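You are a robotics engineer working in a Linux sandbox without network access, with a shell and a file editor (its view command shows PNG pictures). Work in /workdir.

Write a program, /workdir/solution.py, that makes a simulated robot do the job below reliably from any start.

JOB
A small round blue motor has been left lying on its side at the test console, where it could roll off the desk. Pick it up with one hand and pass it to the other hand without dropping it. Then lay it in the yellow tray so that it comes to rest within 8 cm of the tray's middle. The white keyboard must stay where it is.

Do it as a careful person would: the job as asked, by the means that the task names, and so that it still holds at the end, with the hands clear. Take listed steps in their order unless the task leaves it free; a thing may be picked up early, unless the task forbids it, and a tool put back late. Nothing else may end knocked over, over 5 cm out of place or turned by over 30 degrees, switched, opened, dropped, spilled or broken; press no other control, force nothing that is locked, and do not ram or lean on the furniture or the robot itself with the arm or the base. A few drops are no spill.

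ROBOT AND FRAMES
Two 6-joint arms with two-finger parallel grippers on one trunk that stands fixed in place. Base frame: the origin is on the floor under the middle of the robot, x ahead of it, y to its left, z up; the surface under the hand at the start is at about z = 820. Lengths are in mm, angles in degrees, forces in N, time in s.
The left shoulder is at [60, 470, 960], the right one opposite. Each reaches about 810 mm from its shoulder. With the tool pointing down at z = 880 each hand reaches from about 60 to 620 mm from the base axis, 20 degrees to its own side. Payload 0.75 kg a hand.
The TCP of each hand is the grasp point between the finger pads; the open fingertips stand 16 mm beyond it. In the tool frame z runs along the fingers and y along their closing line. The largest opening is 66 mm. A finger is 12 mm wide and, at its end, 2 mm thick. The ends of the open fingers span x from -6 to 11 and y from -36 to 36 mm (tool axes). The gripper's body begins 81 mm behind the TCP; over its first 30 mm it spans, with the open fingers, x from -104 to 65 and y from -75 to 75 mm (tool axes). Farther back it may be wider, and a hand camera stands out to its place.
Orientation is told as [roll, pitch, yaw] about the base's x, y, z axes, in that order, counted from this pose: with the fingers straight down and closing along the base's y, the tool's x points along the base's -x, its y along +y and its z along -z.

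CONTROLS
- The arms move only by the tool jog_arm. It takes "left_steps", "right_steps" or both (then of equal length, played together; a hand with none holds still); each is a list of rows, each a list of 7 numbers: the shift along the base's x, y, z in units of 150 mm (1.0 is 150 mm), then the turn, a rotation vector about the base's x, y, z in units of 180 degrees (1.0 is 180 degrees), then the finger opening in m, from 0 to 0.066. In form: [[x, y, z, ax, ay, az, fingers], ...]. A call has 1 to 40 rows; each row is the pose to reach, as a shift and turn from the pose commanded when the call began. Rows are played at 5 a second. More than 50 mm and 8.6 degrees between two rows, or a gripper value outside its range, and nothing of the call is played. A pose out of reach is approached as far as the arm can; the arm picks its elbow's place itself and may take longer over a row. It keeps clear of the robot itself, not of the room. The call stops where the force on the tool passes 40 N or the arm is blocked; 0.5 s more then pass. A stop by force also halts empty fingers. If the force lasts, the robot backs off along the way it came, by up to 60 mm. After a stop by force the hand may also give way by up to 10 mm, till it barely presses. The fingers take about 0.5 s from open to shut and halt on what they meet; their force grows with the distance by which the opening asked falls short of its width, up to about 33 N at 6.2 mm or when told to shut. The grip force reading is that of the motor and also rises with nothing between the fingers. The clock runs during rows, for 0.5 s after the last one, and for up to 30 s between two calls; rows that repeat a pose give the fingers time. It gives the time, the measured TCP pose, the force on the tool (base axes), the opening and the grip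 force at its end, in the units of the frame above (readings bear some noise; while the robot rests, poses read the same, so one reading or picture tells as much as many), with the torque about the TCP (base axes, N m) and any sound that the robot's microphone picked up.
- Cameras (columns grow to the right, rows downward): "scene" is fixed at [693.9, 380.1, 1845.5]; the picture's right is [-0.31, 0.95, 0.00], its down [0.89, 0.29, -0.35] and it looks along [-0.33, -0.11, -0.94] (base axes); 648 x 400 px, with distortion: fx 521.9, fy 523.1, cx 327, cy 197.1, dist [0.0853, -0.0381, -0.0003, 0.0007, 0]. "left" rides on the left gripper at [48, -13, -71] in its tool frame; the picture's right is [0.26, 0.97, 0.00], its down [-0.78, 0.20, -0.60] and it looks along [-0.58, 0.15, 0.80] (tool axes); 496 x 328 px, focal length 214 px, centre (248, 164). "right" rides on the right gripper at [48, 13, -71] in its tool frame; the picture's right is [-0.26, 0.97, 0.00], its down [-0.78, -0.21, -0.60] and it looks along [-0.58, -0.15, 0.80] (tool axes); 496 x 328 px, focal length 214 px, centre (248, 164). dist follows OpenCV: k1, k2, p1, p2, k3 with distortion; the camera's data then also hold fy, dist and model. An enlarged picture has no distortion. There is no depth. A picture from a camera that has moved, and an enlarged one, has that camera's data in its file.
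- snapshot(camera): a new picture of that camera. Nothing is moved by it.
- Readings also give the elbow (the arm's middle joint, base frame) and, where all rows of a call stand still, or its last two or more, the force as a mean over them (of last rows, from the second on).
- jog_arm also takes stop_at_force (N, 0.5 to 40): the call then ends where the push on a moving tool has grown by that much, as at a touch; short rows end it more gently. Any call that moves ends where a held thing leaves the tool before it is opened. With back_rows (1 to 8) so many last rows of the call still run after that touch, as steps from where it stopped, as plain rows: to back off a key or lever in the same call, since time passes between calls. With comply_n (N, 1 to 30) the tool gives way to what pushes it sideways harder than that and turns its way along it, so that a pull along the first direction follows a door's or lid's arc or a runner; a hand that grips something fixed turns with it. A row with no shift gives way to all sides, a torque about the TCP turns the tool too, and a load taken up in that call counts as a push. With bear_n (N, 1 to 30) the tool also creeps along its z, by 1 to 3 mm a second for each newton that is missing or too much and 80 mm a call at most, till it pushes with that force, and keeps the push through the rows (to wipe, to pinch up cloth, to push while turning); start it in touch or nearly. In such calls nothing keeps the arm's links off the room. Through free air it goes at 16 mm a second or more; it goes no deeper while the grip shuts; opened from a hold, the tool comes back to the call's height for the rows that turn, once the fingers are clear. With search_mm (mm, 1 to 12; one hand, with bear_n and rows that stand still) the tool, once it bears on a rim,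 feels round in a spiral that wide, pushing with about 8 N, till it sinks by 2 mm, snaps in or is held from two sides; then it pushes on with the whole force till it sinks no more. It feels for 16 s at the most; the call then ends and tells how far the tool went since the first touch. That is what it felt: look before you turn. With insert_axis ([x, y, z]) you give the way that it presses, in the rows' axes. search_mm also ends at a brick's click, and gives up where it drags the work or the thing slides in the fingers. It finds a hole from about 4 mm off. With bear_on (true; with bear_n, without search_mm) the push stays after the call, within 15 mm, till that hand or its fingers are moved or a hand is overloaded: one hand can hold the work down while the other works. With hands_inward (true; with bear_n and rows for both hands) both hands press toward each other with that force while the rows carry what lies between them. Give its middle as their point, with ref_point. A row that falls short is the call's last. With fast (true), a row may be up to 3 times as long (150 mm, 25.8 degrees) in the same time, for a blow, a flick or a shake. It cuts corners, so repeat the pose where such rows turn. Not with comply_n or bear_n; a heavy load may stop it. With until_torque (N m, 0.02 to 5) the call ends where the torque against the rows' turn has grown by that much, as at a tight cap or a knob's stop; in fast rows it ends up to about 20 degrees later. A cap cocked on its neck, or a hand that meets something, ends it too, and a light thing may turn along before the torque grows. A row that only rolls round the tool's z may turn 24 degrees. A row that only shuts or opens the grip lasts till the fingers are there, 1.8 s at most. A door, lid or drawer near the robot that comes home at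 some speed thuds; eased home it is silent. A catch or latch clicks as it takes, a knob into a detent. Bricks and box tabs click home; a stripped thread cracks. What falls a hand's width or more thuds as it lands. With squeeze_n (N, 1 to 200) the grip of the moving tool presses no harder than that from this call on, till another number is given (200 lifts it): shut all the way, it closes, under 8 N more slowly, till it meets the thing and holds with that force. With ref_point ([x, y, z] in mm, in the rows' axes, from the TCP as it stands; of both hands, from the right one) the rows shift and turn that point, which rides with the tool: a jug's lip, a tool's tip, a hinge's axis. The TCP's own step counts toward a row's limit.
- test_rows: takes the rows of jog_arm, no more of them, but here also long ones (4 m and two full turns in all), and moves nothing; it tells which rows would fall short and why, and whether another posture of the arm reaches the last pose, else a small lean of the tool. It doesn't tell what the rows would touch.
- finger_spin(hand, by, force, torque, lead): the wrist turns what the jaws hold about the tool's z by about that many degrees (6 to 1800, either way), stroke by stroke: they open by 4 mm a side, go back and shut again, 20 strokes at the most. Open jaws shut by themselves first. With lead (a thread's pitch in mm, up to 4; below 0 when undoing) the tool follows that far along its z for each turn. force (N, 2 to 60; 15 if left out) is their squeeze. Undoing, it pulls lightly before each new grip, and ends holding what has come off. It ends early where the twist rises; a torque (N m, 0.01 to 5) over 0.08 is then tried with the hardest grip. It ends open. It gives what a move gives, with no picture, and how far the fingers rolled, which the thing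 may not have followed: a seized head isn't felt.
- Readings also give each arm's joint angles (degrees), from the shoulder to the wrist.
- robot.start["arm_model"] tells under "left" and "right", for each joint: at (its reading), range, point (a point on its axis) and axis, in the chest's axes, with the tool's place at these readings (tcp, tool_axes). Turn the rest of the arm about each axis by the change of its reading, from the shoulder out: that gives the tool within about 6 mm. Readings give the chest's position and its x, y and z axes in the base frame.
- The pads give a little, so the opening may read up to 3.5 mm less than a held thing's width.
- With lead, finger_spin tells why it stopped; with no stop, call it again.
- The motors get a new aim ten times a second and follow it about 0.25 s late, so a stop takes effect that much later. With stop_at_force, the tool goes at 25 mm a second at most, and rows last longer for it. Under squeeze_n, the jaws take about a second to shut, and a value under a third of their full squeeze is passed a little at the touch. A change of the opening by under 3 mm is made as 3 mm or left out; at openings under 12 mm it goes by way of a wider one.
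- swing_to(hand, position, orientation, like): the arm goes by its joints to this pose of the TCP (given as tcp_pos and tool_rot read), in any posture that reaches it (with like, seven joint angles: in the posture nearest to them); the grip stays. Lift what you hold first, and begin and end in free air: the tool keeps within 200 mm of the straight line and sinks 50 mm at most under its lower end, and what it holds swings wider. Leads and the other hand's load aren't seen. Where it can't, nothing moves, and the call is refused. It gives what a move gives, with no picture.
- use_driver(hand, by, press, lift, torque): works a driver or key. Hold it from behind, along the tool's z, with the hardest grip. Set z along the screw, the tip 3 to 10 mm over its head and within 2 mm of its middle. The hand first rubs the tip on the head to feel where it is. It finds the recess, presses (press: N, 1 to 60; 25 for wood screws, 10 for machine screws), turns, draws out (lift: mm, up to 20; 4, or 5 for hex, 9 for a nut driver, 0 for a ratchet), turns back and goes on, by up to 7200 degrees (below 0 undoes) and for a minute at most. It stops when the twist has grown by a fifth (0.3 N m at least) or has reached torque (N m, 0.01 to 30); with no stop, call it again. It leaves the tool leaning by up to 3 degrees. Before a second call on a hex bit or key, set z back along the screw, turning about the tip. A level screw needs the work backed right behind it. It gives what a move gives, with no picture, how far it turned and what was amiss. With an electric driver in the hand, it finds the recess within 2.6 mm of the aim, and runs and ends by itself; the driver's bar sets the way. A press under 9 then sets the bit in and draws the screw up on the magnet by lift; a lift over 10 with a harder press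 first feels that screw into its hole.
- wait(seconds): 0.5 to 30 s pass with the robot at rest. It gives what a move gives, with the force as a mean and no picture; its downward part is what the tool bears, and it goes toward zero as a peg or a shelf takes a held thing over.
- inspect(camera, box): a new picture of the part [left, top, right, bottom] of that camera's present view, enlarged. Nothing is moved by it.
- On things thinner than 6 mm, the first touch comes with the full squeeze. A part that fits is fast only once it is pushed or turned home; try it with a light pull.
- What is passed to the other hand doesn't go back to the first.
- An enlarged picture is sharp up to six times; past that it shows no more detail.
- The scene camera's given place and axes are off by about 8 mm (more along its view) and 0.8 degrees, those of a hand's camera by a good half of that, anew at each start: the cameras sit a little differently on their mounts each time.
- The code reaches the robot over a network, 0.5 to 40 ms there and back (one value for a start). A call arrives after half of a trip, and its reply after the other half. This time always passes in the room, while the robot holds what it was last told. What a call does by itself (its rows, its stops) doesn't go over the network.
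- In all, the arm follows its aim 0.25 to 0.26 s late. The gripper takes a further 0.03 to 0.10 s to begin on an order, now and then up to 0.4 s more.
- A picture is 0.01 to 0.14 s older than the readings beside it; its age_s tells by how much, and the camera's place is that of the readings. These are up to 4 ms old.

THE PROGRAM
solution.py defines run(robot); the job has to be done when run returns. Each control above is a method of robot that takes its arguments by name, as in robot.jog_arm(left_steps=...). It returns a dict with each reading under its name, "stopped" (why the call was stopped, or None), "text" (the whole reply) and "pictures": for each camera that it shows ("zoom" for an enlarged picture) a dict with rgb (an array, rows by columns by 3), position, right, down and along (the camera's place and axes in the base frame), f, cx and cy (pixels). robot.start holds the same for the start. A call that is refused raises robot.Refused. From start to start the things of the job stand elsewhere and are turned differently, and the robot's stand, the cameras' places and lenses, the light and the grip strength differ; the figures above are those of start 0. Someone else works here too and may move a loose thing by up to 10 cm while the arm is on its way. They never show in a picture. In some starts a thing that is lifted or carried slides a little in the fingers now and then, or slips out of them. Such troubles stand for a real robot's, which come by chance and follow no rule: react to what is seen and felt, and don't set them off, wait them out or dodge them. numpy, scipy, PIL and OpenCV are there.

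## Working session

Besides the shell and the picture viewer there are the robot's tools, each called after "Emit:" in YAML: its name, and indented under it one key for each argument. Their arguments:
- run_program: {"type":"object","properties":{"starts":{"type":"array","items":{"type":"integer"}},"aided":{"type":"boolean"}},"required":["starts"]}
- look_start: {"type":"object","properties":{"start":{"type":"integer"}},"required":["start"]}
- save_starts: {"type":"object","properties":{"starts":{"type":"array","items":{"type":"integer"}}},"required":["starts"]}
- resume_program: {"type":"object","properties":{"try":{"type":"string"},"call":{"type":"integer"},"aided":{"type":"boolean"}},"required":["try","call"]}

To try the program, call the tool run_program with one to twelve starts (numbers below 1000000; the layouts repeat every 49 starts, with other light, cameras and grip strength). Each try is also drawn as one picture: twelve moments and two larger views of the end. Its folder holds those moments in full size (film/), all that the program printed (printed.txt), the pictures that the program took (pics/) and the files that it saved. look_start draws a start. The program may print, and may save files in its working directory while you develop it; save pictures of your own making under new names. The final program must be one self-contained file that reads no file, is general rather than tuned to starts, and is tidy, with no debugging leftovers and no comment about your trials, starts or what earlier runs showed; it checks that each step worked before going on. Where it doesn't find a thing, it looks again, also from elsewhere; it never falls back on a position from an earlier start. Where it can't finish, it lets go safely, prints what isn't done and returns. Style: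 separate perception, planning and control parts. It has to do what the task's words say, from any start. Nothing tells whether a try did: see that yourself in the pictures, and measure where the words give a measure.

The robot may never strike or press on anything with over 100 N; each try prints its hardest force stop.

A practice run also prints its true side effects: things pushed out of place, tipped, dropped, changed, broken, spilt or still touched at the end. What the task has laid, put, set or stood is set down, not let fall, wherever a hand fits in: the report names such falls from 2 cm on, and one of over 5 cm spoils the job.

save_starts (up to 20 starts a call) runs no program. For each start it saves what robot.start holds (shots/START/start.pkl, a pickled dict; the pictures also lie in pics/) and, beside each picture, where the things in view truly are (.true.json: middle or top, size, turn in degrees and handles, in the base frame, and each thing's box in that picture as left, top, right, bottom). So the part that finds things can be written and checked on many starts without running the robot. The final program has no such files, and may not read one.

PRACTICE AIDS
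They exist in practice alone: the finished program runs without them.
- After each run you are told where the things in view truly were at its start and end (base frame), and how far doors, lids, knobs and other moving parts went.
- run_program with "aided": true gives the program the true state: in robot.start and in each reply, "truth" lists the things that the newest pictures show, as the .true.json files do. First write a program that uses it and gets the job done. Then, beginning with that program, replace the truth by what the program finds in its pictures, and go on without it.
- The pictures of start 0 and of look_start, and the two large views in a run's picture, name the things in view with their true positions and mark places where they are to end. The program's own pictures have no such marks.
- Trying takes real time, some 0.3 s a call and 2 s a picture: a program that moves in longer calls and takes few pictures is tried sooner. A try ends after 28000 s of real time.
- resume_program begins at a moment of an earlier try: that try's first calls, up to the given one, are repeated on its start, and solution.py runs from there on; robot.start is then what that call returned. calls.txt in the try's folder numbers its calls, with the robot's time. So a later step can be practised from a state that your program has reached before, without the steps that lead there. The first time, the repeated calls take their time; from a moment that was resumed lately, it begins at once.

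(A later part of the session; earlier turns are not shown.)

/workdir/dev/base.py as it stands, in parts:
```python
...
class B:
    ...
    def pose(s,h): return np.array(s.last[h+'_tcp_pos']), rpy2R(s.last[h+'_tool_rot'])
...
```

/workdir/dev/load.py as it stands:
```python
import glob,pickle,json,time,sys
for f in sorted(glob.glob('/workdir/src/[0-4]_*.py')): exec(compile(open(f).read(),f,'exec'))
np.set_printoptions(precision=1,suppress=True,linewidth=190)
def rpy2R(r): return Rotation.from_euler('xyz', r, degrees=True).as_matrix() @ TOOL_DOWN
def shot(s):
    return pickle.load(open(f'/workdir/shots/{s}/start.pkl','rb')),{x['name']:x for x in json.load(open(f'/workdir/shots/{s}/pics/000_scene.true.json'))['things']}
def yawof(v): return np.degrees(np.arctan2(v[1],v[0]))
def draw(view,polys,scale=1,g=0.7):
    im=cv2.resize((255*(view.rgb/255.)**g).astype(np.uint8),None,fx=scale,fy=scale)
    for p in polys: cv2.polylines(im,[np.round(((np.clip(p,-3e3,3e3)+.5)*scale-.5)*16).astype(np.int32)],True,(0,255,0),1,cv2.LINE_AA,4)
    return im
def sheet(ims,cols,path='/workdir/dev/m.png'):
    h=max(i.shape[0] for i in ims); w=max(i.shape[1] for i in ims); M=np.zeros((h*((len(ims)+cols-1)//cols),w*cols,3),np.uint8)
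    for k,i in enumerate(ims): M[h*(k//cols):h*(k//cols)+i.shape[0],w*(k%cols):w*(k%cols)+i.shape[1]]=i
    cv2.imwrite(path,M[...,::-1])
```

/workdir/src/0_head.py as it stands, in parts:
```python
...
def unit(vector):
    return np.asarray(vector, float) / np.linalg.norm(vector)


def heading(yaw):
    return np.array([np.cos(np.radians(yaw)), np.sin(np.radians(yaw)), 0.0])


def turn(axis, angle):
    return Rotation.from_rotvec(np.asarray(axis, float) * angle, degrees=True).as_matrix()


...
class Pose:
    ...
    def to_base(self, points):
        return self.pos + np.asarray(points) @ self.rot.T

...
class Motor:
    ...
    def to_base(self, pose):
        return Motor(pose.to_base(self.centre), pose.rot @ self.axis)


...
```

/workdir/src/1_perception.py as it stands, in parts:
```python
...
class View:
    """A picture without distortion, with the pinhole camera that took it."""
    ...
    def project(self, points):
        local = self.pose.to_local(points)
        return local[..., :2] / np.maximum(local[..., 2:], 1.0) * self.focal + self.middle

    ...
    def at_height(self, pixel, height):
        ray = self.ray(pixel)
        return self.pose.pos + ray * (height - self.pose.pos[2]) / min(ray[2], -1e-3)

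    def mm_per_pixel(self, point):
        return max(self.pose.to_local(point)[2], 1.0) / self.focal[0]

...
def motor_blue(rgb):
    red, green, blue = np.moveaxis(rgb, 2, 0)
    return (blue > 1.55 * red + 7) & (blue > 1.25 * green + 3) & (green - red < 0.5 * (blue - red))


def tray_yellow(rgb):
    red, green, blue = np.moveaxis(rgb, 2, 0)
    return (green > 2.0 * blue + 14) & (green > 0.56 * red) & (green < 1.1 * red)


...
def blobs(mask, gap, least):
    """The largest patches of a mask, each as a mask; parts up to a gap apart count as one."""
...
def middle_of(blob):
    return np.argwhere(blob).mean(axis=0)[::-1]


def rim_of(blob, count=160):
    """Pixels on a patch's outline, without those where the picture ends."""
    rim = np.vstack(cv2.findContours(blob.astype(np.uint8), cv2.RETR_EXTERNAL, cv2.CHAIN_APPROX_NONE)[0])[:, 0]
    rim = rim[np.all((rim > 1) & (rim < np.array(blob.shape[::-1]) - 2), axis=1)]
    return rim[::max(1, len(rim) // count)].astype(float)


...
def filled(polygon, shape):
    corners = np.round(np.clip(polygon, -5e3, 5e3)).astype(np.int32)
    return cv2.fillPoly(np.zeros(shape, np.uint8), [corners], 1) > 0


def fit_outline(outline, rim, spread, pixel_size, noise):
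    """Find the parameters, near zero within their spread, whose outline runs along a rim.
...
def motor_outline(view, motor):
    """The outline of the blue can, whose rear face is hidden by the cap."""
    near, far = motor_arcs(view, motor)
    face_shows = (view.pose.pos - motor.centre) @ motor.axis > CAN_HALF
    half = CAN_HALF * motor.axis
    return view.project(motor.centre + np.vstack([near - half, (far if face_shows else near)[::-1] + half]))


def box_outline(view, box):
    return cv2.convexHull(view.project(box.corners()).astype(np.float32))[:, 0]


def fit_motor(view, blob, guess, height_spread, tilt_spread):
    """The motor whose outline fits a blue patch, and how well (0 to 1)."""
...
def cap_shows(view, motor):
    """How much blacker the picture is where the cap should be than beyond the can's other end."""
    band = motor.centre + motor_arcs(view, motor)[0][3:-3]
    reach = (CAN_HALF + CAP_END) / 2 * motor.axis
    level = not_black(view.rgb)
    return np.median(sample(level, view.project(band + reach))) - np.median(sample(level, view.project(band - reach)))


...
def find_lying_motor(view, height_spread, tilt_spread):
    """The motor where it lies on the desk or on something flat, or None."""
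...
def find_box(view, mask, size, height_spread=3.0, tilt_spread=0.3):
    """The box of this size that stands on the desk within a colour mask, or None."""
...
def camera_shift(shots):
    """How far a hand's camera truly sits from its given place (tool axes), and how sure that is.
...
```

```bash
cd /workdir; cat > dev/v2.py <<'E'
exec(open('/workdir/dev/load.py').read())
ims=[]
for s in(31,0):
    L=pickle.load(open(glob.glob(f'runs/008_start{s}/log.pkl')[0],'rb'))
    for tag,cam,r,st in L:
        if tag in('tray','tray190','tray130'):
            v=View(list(r['pictures'].values())[0]); t=find_box(v,tray_yellow(v.rgb),TRAY_SIZE,30,4)
            im=draw(v,[box_outline(v,t)] if t else []); 
            for b in blobs(tray_yellow(v.rgb),5,300)[:1]:
                for u in rim_of(b).astype(int): im[u[1],u[0]]=(255,0,255)
            ims.append(im); print(s,tag,t and t.pose.pos)
sheet(ims,3)
E
python3 dev/v2.py
```

```text
31 tray [564.3  19.2 864.8]
31 tray190 [536.   23.9 820.9]
31 tray130 [540.1  21.6 815.4]
0 tray [493.5 -24.5 850. ]
0 tray190 [480.8 -51.1 819.5]
0 tray130 [486.3 -47.6 816. ]
```

View /workdir/dev/m.png

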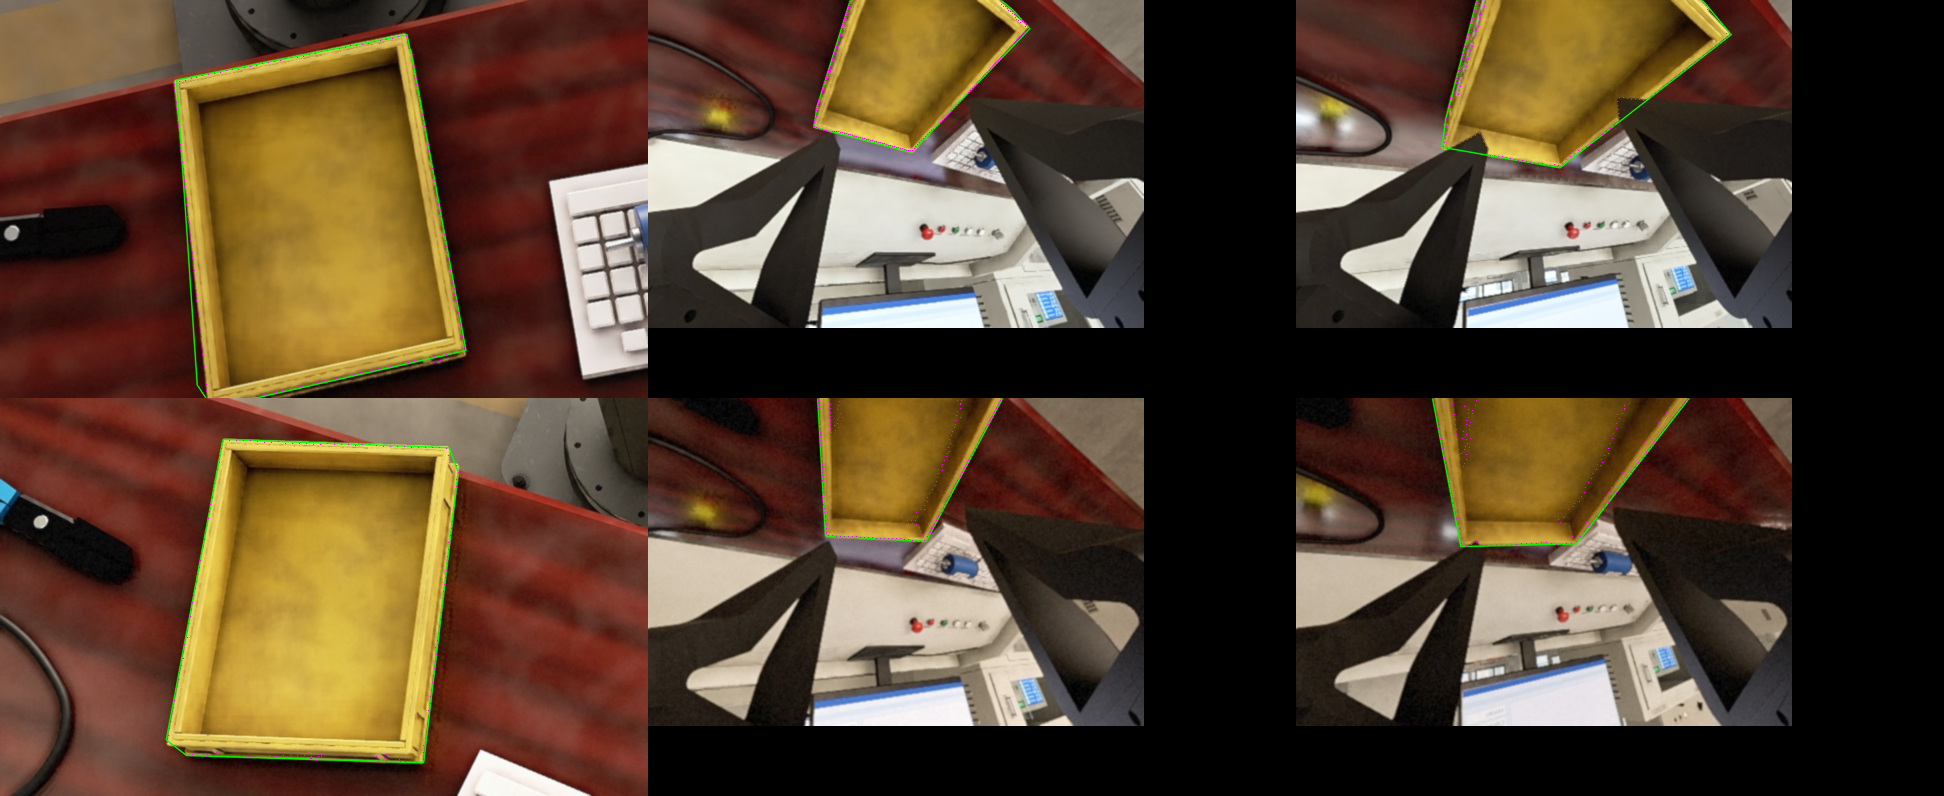

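```bash
cd /workdir; cat > dev/dims.py <<'E'
exec(open('/workdir/dev/load.py').read())
R=[]
for s in range(39):
    d,T=shot(s); v=View(d['pictures']['scene']); tr=find_box(v,tray_yellow(v.rgb),TRAY_SIZE)
    b=max(blobs(tray_yellow(v.rgb),5,300),key=lambda b:(b&filled(box_outline(v,tr),b.shape)).sum())
    c=v.at_height(v.project(tr.pose.to_base([0,0,40])),860)-[0,0,40]
    def ol(x):
        P=Pose(c+[x[0],x[1],0],turn(UP,x[2])@tr.pose.rot); pts=[[a*(110+x[3]),b*(80+x[4]),40] for a in(-1,1) for b in(-1,1)]+[[a*110,b*80,0] for a in(-1,1) for b in(-1,1)]
        return cv2.convexHull(v.project(P.to_base(pts)).astype(np.float32))[:,0]
    x,sh=fit_outline(ol,rim_of(b),[30,30,10,10,10],2,1.5); R.append([*x[3:],sh,*(c[:2]+x[:2]-T['hold tray']['centre'][:2])])
print(np.round(np.mean(R,0),2),np.round(np.std(R,0),2))
ims=[]
for f,s in [('runs/006_start4/log.pkl',4),('runs/006_start18/log.pkl',18)]+[(f'runs/008_start{s}/log.pkl',s) for s in(31,0,11,21)]:
    L=pickle.load(open(f,'rb')); d,T=shot(s)
    tool=lambda st,h:Pose(np.array(st[h+'_tcp_pos']),rpy2R(st[h+'_tool_rot']))
    shots=[(View(d['pictures']['left']),tool(d,'left'),d['left_gripper_width'])]
    print(s,camera_shift(shots))
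    for tag,cam,r,st in L:
        if cam=='left' and 'left' in r['pictures']: 
            shots.append((View(r['pictures']['left']),tool(st,'left'),st['left_gripper_width'])); print('   ',tag,camera_shift(shots[-1:]))
    sh=camera_shift(shots[:2])[0]
    for tag,cam,r,st in L:
        if cam=='right' or tag=='tray': continue
        v=View(list(r['pictures'].values())[0],tool(st,'left').rot@sh if cam=='left' else 0)
        CAN_HALF=31.
        m=find_lying_motor(v,30 if cam=='left' else 1,8)
        if m is None: print(s,tag,'none'); continue
        b=max(blobs(motor_blue(v.rgb),5,30),key=lambda b:(b&filled(motor_outline(v,m),b.shape)).sum())
        def ol(x):
            global CAN_HALF
            CAN_HALF=31+x[5]; return motor_outline(v,Motor(m.centre+x[:3],unit(m.axis+np.radians([x[3],0,x[4]]))))
        px=v.mm_per_pixel(m.centre); x,share=fit_outline(ol,rim_of(b),[10,10,10,5,5,5],px,max(.4,.7*px)); CAN_HALF=31.
        print(s,tag,list(r['pictures']),m.centre-T['small motor']['centre'],np.degrees(m.axis[[0,2]]),'free',x,'%.2f'%share,'cap %.1f'%cap_shows(v,m))
        if (s,tag) in((4,'7'),(31,'motor'),(0,'m130'),(11,'m70'),(18,'100')): ims.append(draw(v,[motor_outline(v,m)]))
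sheet(ims,4)
d,T=shot(31); v=View(d['pictures']['scene'])
for b in blobs(motor_blue(v.rgb),5,30):
    c=v.at_height(middle_of(b),855); print(c,b.sum()*v.mm_per_pixel(c)**2,[fit_motor(v,b,Motor(c,heading(y)),3,1)[1] for y in(0,60,120)])
E
python3 dev/dims.py
```

```text
[5.8 6.6 1.  1.9 3.7] [ 2.   1.7  0.1  8.4 11.7]
4 (array([  7.2,  -1.5, -11.5]), np.float32(0.9460027))
    100 (array([  8.2,  -1.2, -12. ]), np.float32(0.93610424))
    50 (array([  8. ,  -1.5, -11.5]), np.float32(0.9425579))
    7 (array([  7.8,  -1. , -10.5]), np.float32(0.9544731))
    back (array([  8.2,  -1.2, -11.5]), np.float32(0.943996))
    again (array([  8.2,  -0.8, -12. ]), np.float32(0.9312455))
4 100 ['left'] [1.1 7.9 9.8] [-2.8  6. ] free [ 1.5  0.3 -5.1  2.3 -6.6  1.9] 0.91 cap 9.2
4 100 ['zoom'] [ 1.   7.8 10.4] [-2.6  5.4] free [ 1.3  0.3 -4.1  2.1 -5.6  1.5] 0.95 cap 9.6
4 50 ['left'] [-0.7  8.9 10.1] [-1.   1.1] free [ 1.8 -0.5 -5.4  0.4 -1.4  1.6] 1.03 cap 9.5
4 50 ['zoom'] [-0.1  7.7  9.1] [-2.5  4.7] free [ 1.1  0.4 -3.5  1.8 -4.6  1.2] 0.96 cap 9.9
4 7 ['left'] [0.5 8.9 8.1] [-1.7 -4.2] free [-0.1 -0.9 -4.7  0.9  6.4  1.6] 1.03 cap 11.7
4 7 ['zoom'] [0.4 8.6 7.6] [-1.5 -2.8] free [ 0.  -0.6 -3.5  0.7  4.6  1.3] 0.97 cap 11.4
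4 back ['left'] [0.7 8.1 8.4] [-2.5  5.6] free [ 0.9  0.4 -3.1  1.8 -5.5  1.5] 0.83 cap 9.8
4 back ['zoom'] [0.6 8.  8.8] [-2.3  4.7] free [ 0.8  0.4 -2.5  1.6 -4.7  1.2] 0.89 cap 9.8
4 again ['left'] [-0.5  8.7  9.2] [-0.5  0.4] free [ 1.7 -0.6 -5.  -0.4  0.5  1.5] 1.03 cap 9.9
4 again ['zoom'] [-0.1  7.6  8.3] [-2.6  4.6] free [ 1.   0.5 -3.3  1.8 -4.4  1.2] 0.95 cap 9.9
18 (array([-3. , -2.2,  4.8]), np.float32(0.9176648))
    100 (array([-2.5, -1.5,  5.2]), np.float32(0.9015361))
    50 (array([-2.5, -1.5,  4.8]), np.float32(0.9224824))
    7 (array([-2.8, -1.5,  5.5]), np.float32(0.9280297))
    back (array([-2.5, -1.5,  4.8]), np.float32(0.9211871))
    again (array([-2.2, -1.2,  4.5]), np.float32(0.91317546))
18 100 ['left'] [-3.1 10.3  3.5] [-1.  5.] free [ 0.5  0.6 -2.7  1.2 -5.5  1.4] 0.92 cap 7.3
18 100 ['zoom'] [-3.2 10.1  3.6] [-1.   3.9] free [ 0.4  0.5 -1.9  1.1 -4.2  1. ] 0.97 cap 4.2
18 50 ['left'] [-2.1  9.3  3.1] [-1.3  3.9] free [ 0.7  0.3 -2.8  1.4 -4.3  1.2] 1.04 cap 8.4
18 50 ['zoom'] [-2.   9.2  3.1] [-0.9  3.1] free [ 0.5  0.3 -2.   1.1 -3.4  1. ] 0.97 cap 7.8
18 7 ['left'] [-0.3  9.2  2.5] [-0.9 -3.1] free [-0.2 -0.5 -3.3  1.1  4.4  1.3] 1.00 cap 8.8
18 7 ['zoom'] [-0.4  8.9  2.2] [-0.6 -2.1] free [-0.1 -0.4 -2.6  0.8  3.2  1.1] 0.98 cap 6.5
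18 back ['left'] [-2.2 10.1  1.3] [-0.6  3.8] free [ 0.2  0.1 -1.1  0.7 -3.7  1.1] 0.78 cap 10.1
18 back ['zoom'] [-2.2 10.   1.8] [-0.3  2.7] free [ 0.1  0.1 -0.7  0.4 -2.6  0.8] 0.82 cap 10.8
18 again ['left'] [-1.7  9.2  3. ] [-1.2  3.2] free [ 0.7  0.2 -2.5  1.3 -3.4  1.1] 1.05 cap 8.5
18 again ['zoom'] [-1.4  9.2  2.8] [-0.6  2. ] free [ 0.4  0.2 -1.7  0.8 -2.3  0.8] 0.97 cap 7.8
31 (array([ 0.2, -0.5, -3. ]), np.float32(0.768557))
    m130 (array([ 1. , -1.2, -3.8]), np.float32(0.80771565))
    m70 (array([ 1.5, -1.2, -4.2]), np.float32(0.7893431))
31 motor ['zoom'] [12.2  3.3  5.9] [-0.3  1.6] free [ 2.  -1.  10.4 -0.9 -4.3  0.6] 0.97 cap 4.9
31 m130 ['left'] [-2.8 10.7 -8.2] [-2.4  3.9] free [ 0.9  0.8 -3.8  1.4 -7.3  1.9] 0.95 cap 8.4
31 m70 ['left'] [-4.   8.1 -7.2] [-1.8  2.6] free [ 0.5  0.9 -3.1  0.8 -7.4  1.8] 0.95 cap 6.6
0 (array([-1.8,  7.8,  1. ]), np.float32(0.80131006))
    m130 (array([-2.2,  7. ,  0.2]), np.float32(0.7711506))
    m70 (array([-2. ,  7. ,  0.5]), np.float32(0.7882965))
0 motor ['zoom'] [ 1.9  8.8 -0.1] [0.  7.4] free [ 0.6  3.1  7.1 -0.5 -7.8  1.6] 0.94 cap 8.5
0 m130 ['left'] [-1.6  8.1  2.1] [-1.5  4.8] free [ 0.9  0.2 -2.6  1.9 -5.4  1.7] 0.79 cap 8.8
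0 m70 ['left'] [-1.5  8.   1.5] [-0.9  4.1] free [ 0.3  0.  -0.9  0.8 -2.6  0.9] 0.81 cap 9.1
11 (array([ 3.8,  5. , -6. ]), np.float32(0.9332268))
    m130 (array([ 5. ,  4.8, -6. ]), np.float32(0.9269517))
    m70 (array([ 5.2,  5.2, -7.5]), np.float32(0.88000387))
11 motor ['zoom'] [13.2  3.3 15.2] [-0.5 -3. ] free [ 4.1 -1.6 22.3  0.7  4.   0. ] 0.99 cap 8.3
11 m130 ['left'] [ 8.8  8.4 14.5] [0.4 9. ] free [ 0.9  0.3 -2.8  1.4 -5.7  1.5] 0.79 cap 10.8
11 m70 ['left'] [ 3.7 10.5 12.4] [0.  5.8] free [ 2.  -0.1 -4.6  1.8 -3.5  1.6] 0.92 cap 8.6
21 (array([ 2.2, -1. , -3.5]), np.float32(0.89377934))
    m130 (array([ 1.8, -1.2, -4.5]), np.float32(0.8616742))
    m70 (array([ 2. , -1. , -5.5]), np.float32(0.835942))
21 motor ['zoom'] [ 9.4 16.2  5.8] [0.9 6.8] free [ 1.9  3.6  8.3 -1.8 -7.8  1.3] 0.97 cap 9.6
21 m130 ['left'] [3.4 5.5 5.3] [0.  7.6] free [ 0.6  0.4 -1.9  1.5 -5.3  1.4] 0.79 cap 9.3
21 m70 ['left'] [1.6 8.9 9.2] [1.5 5.4] free [ 0.6  0.2 -3.5  0.4 -4.8  1.4] 0.93 cap 10.2
[636.4 262.7 855. ] 1722.1703585408802 [np.float64(0.4276030216983081), np.float64(0.4227853055254707), np.float64(0.37416956954631253)]
[ 524.5 -264.2  855. ] 668.2567932539519 [np.float64(0.08408516265479654), np.float64(0.05944180093281484), np.float64(0.06940821481367948)]
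[ 496.3 -275.9  855. ] 424.92566896088664 [np.float64(0.07962202282552448), np.float64(0.14053602903384033), np.float64(0.1391871266009175)]
```

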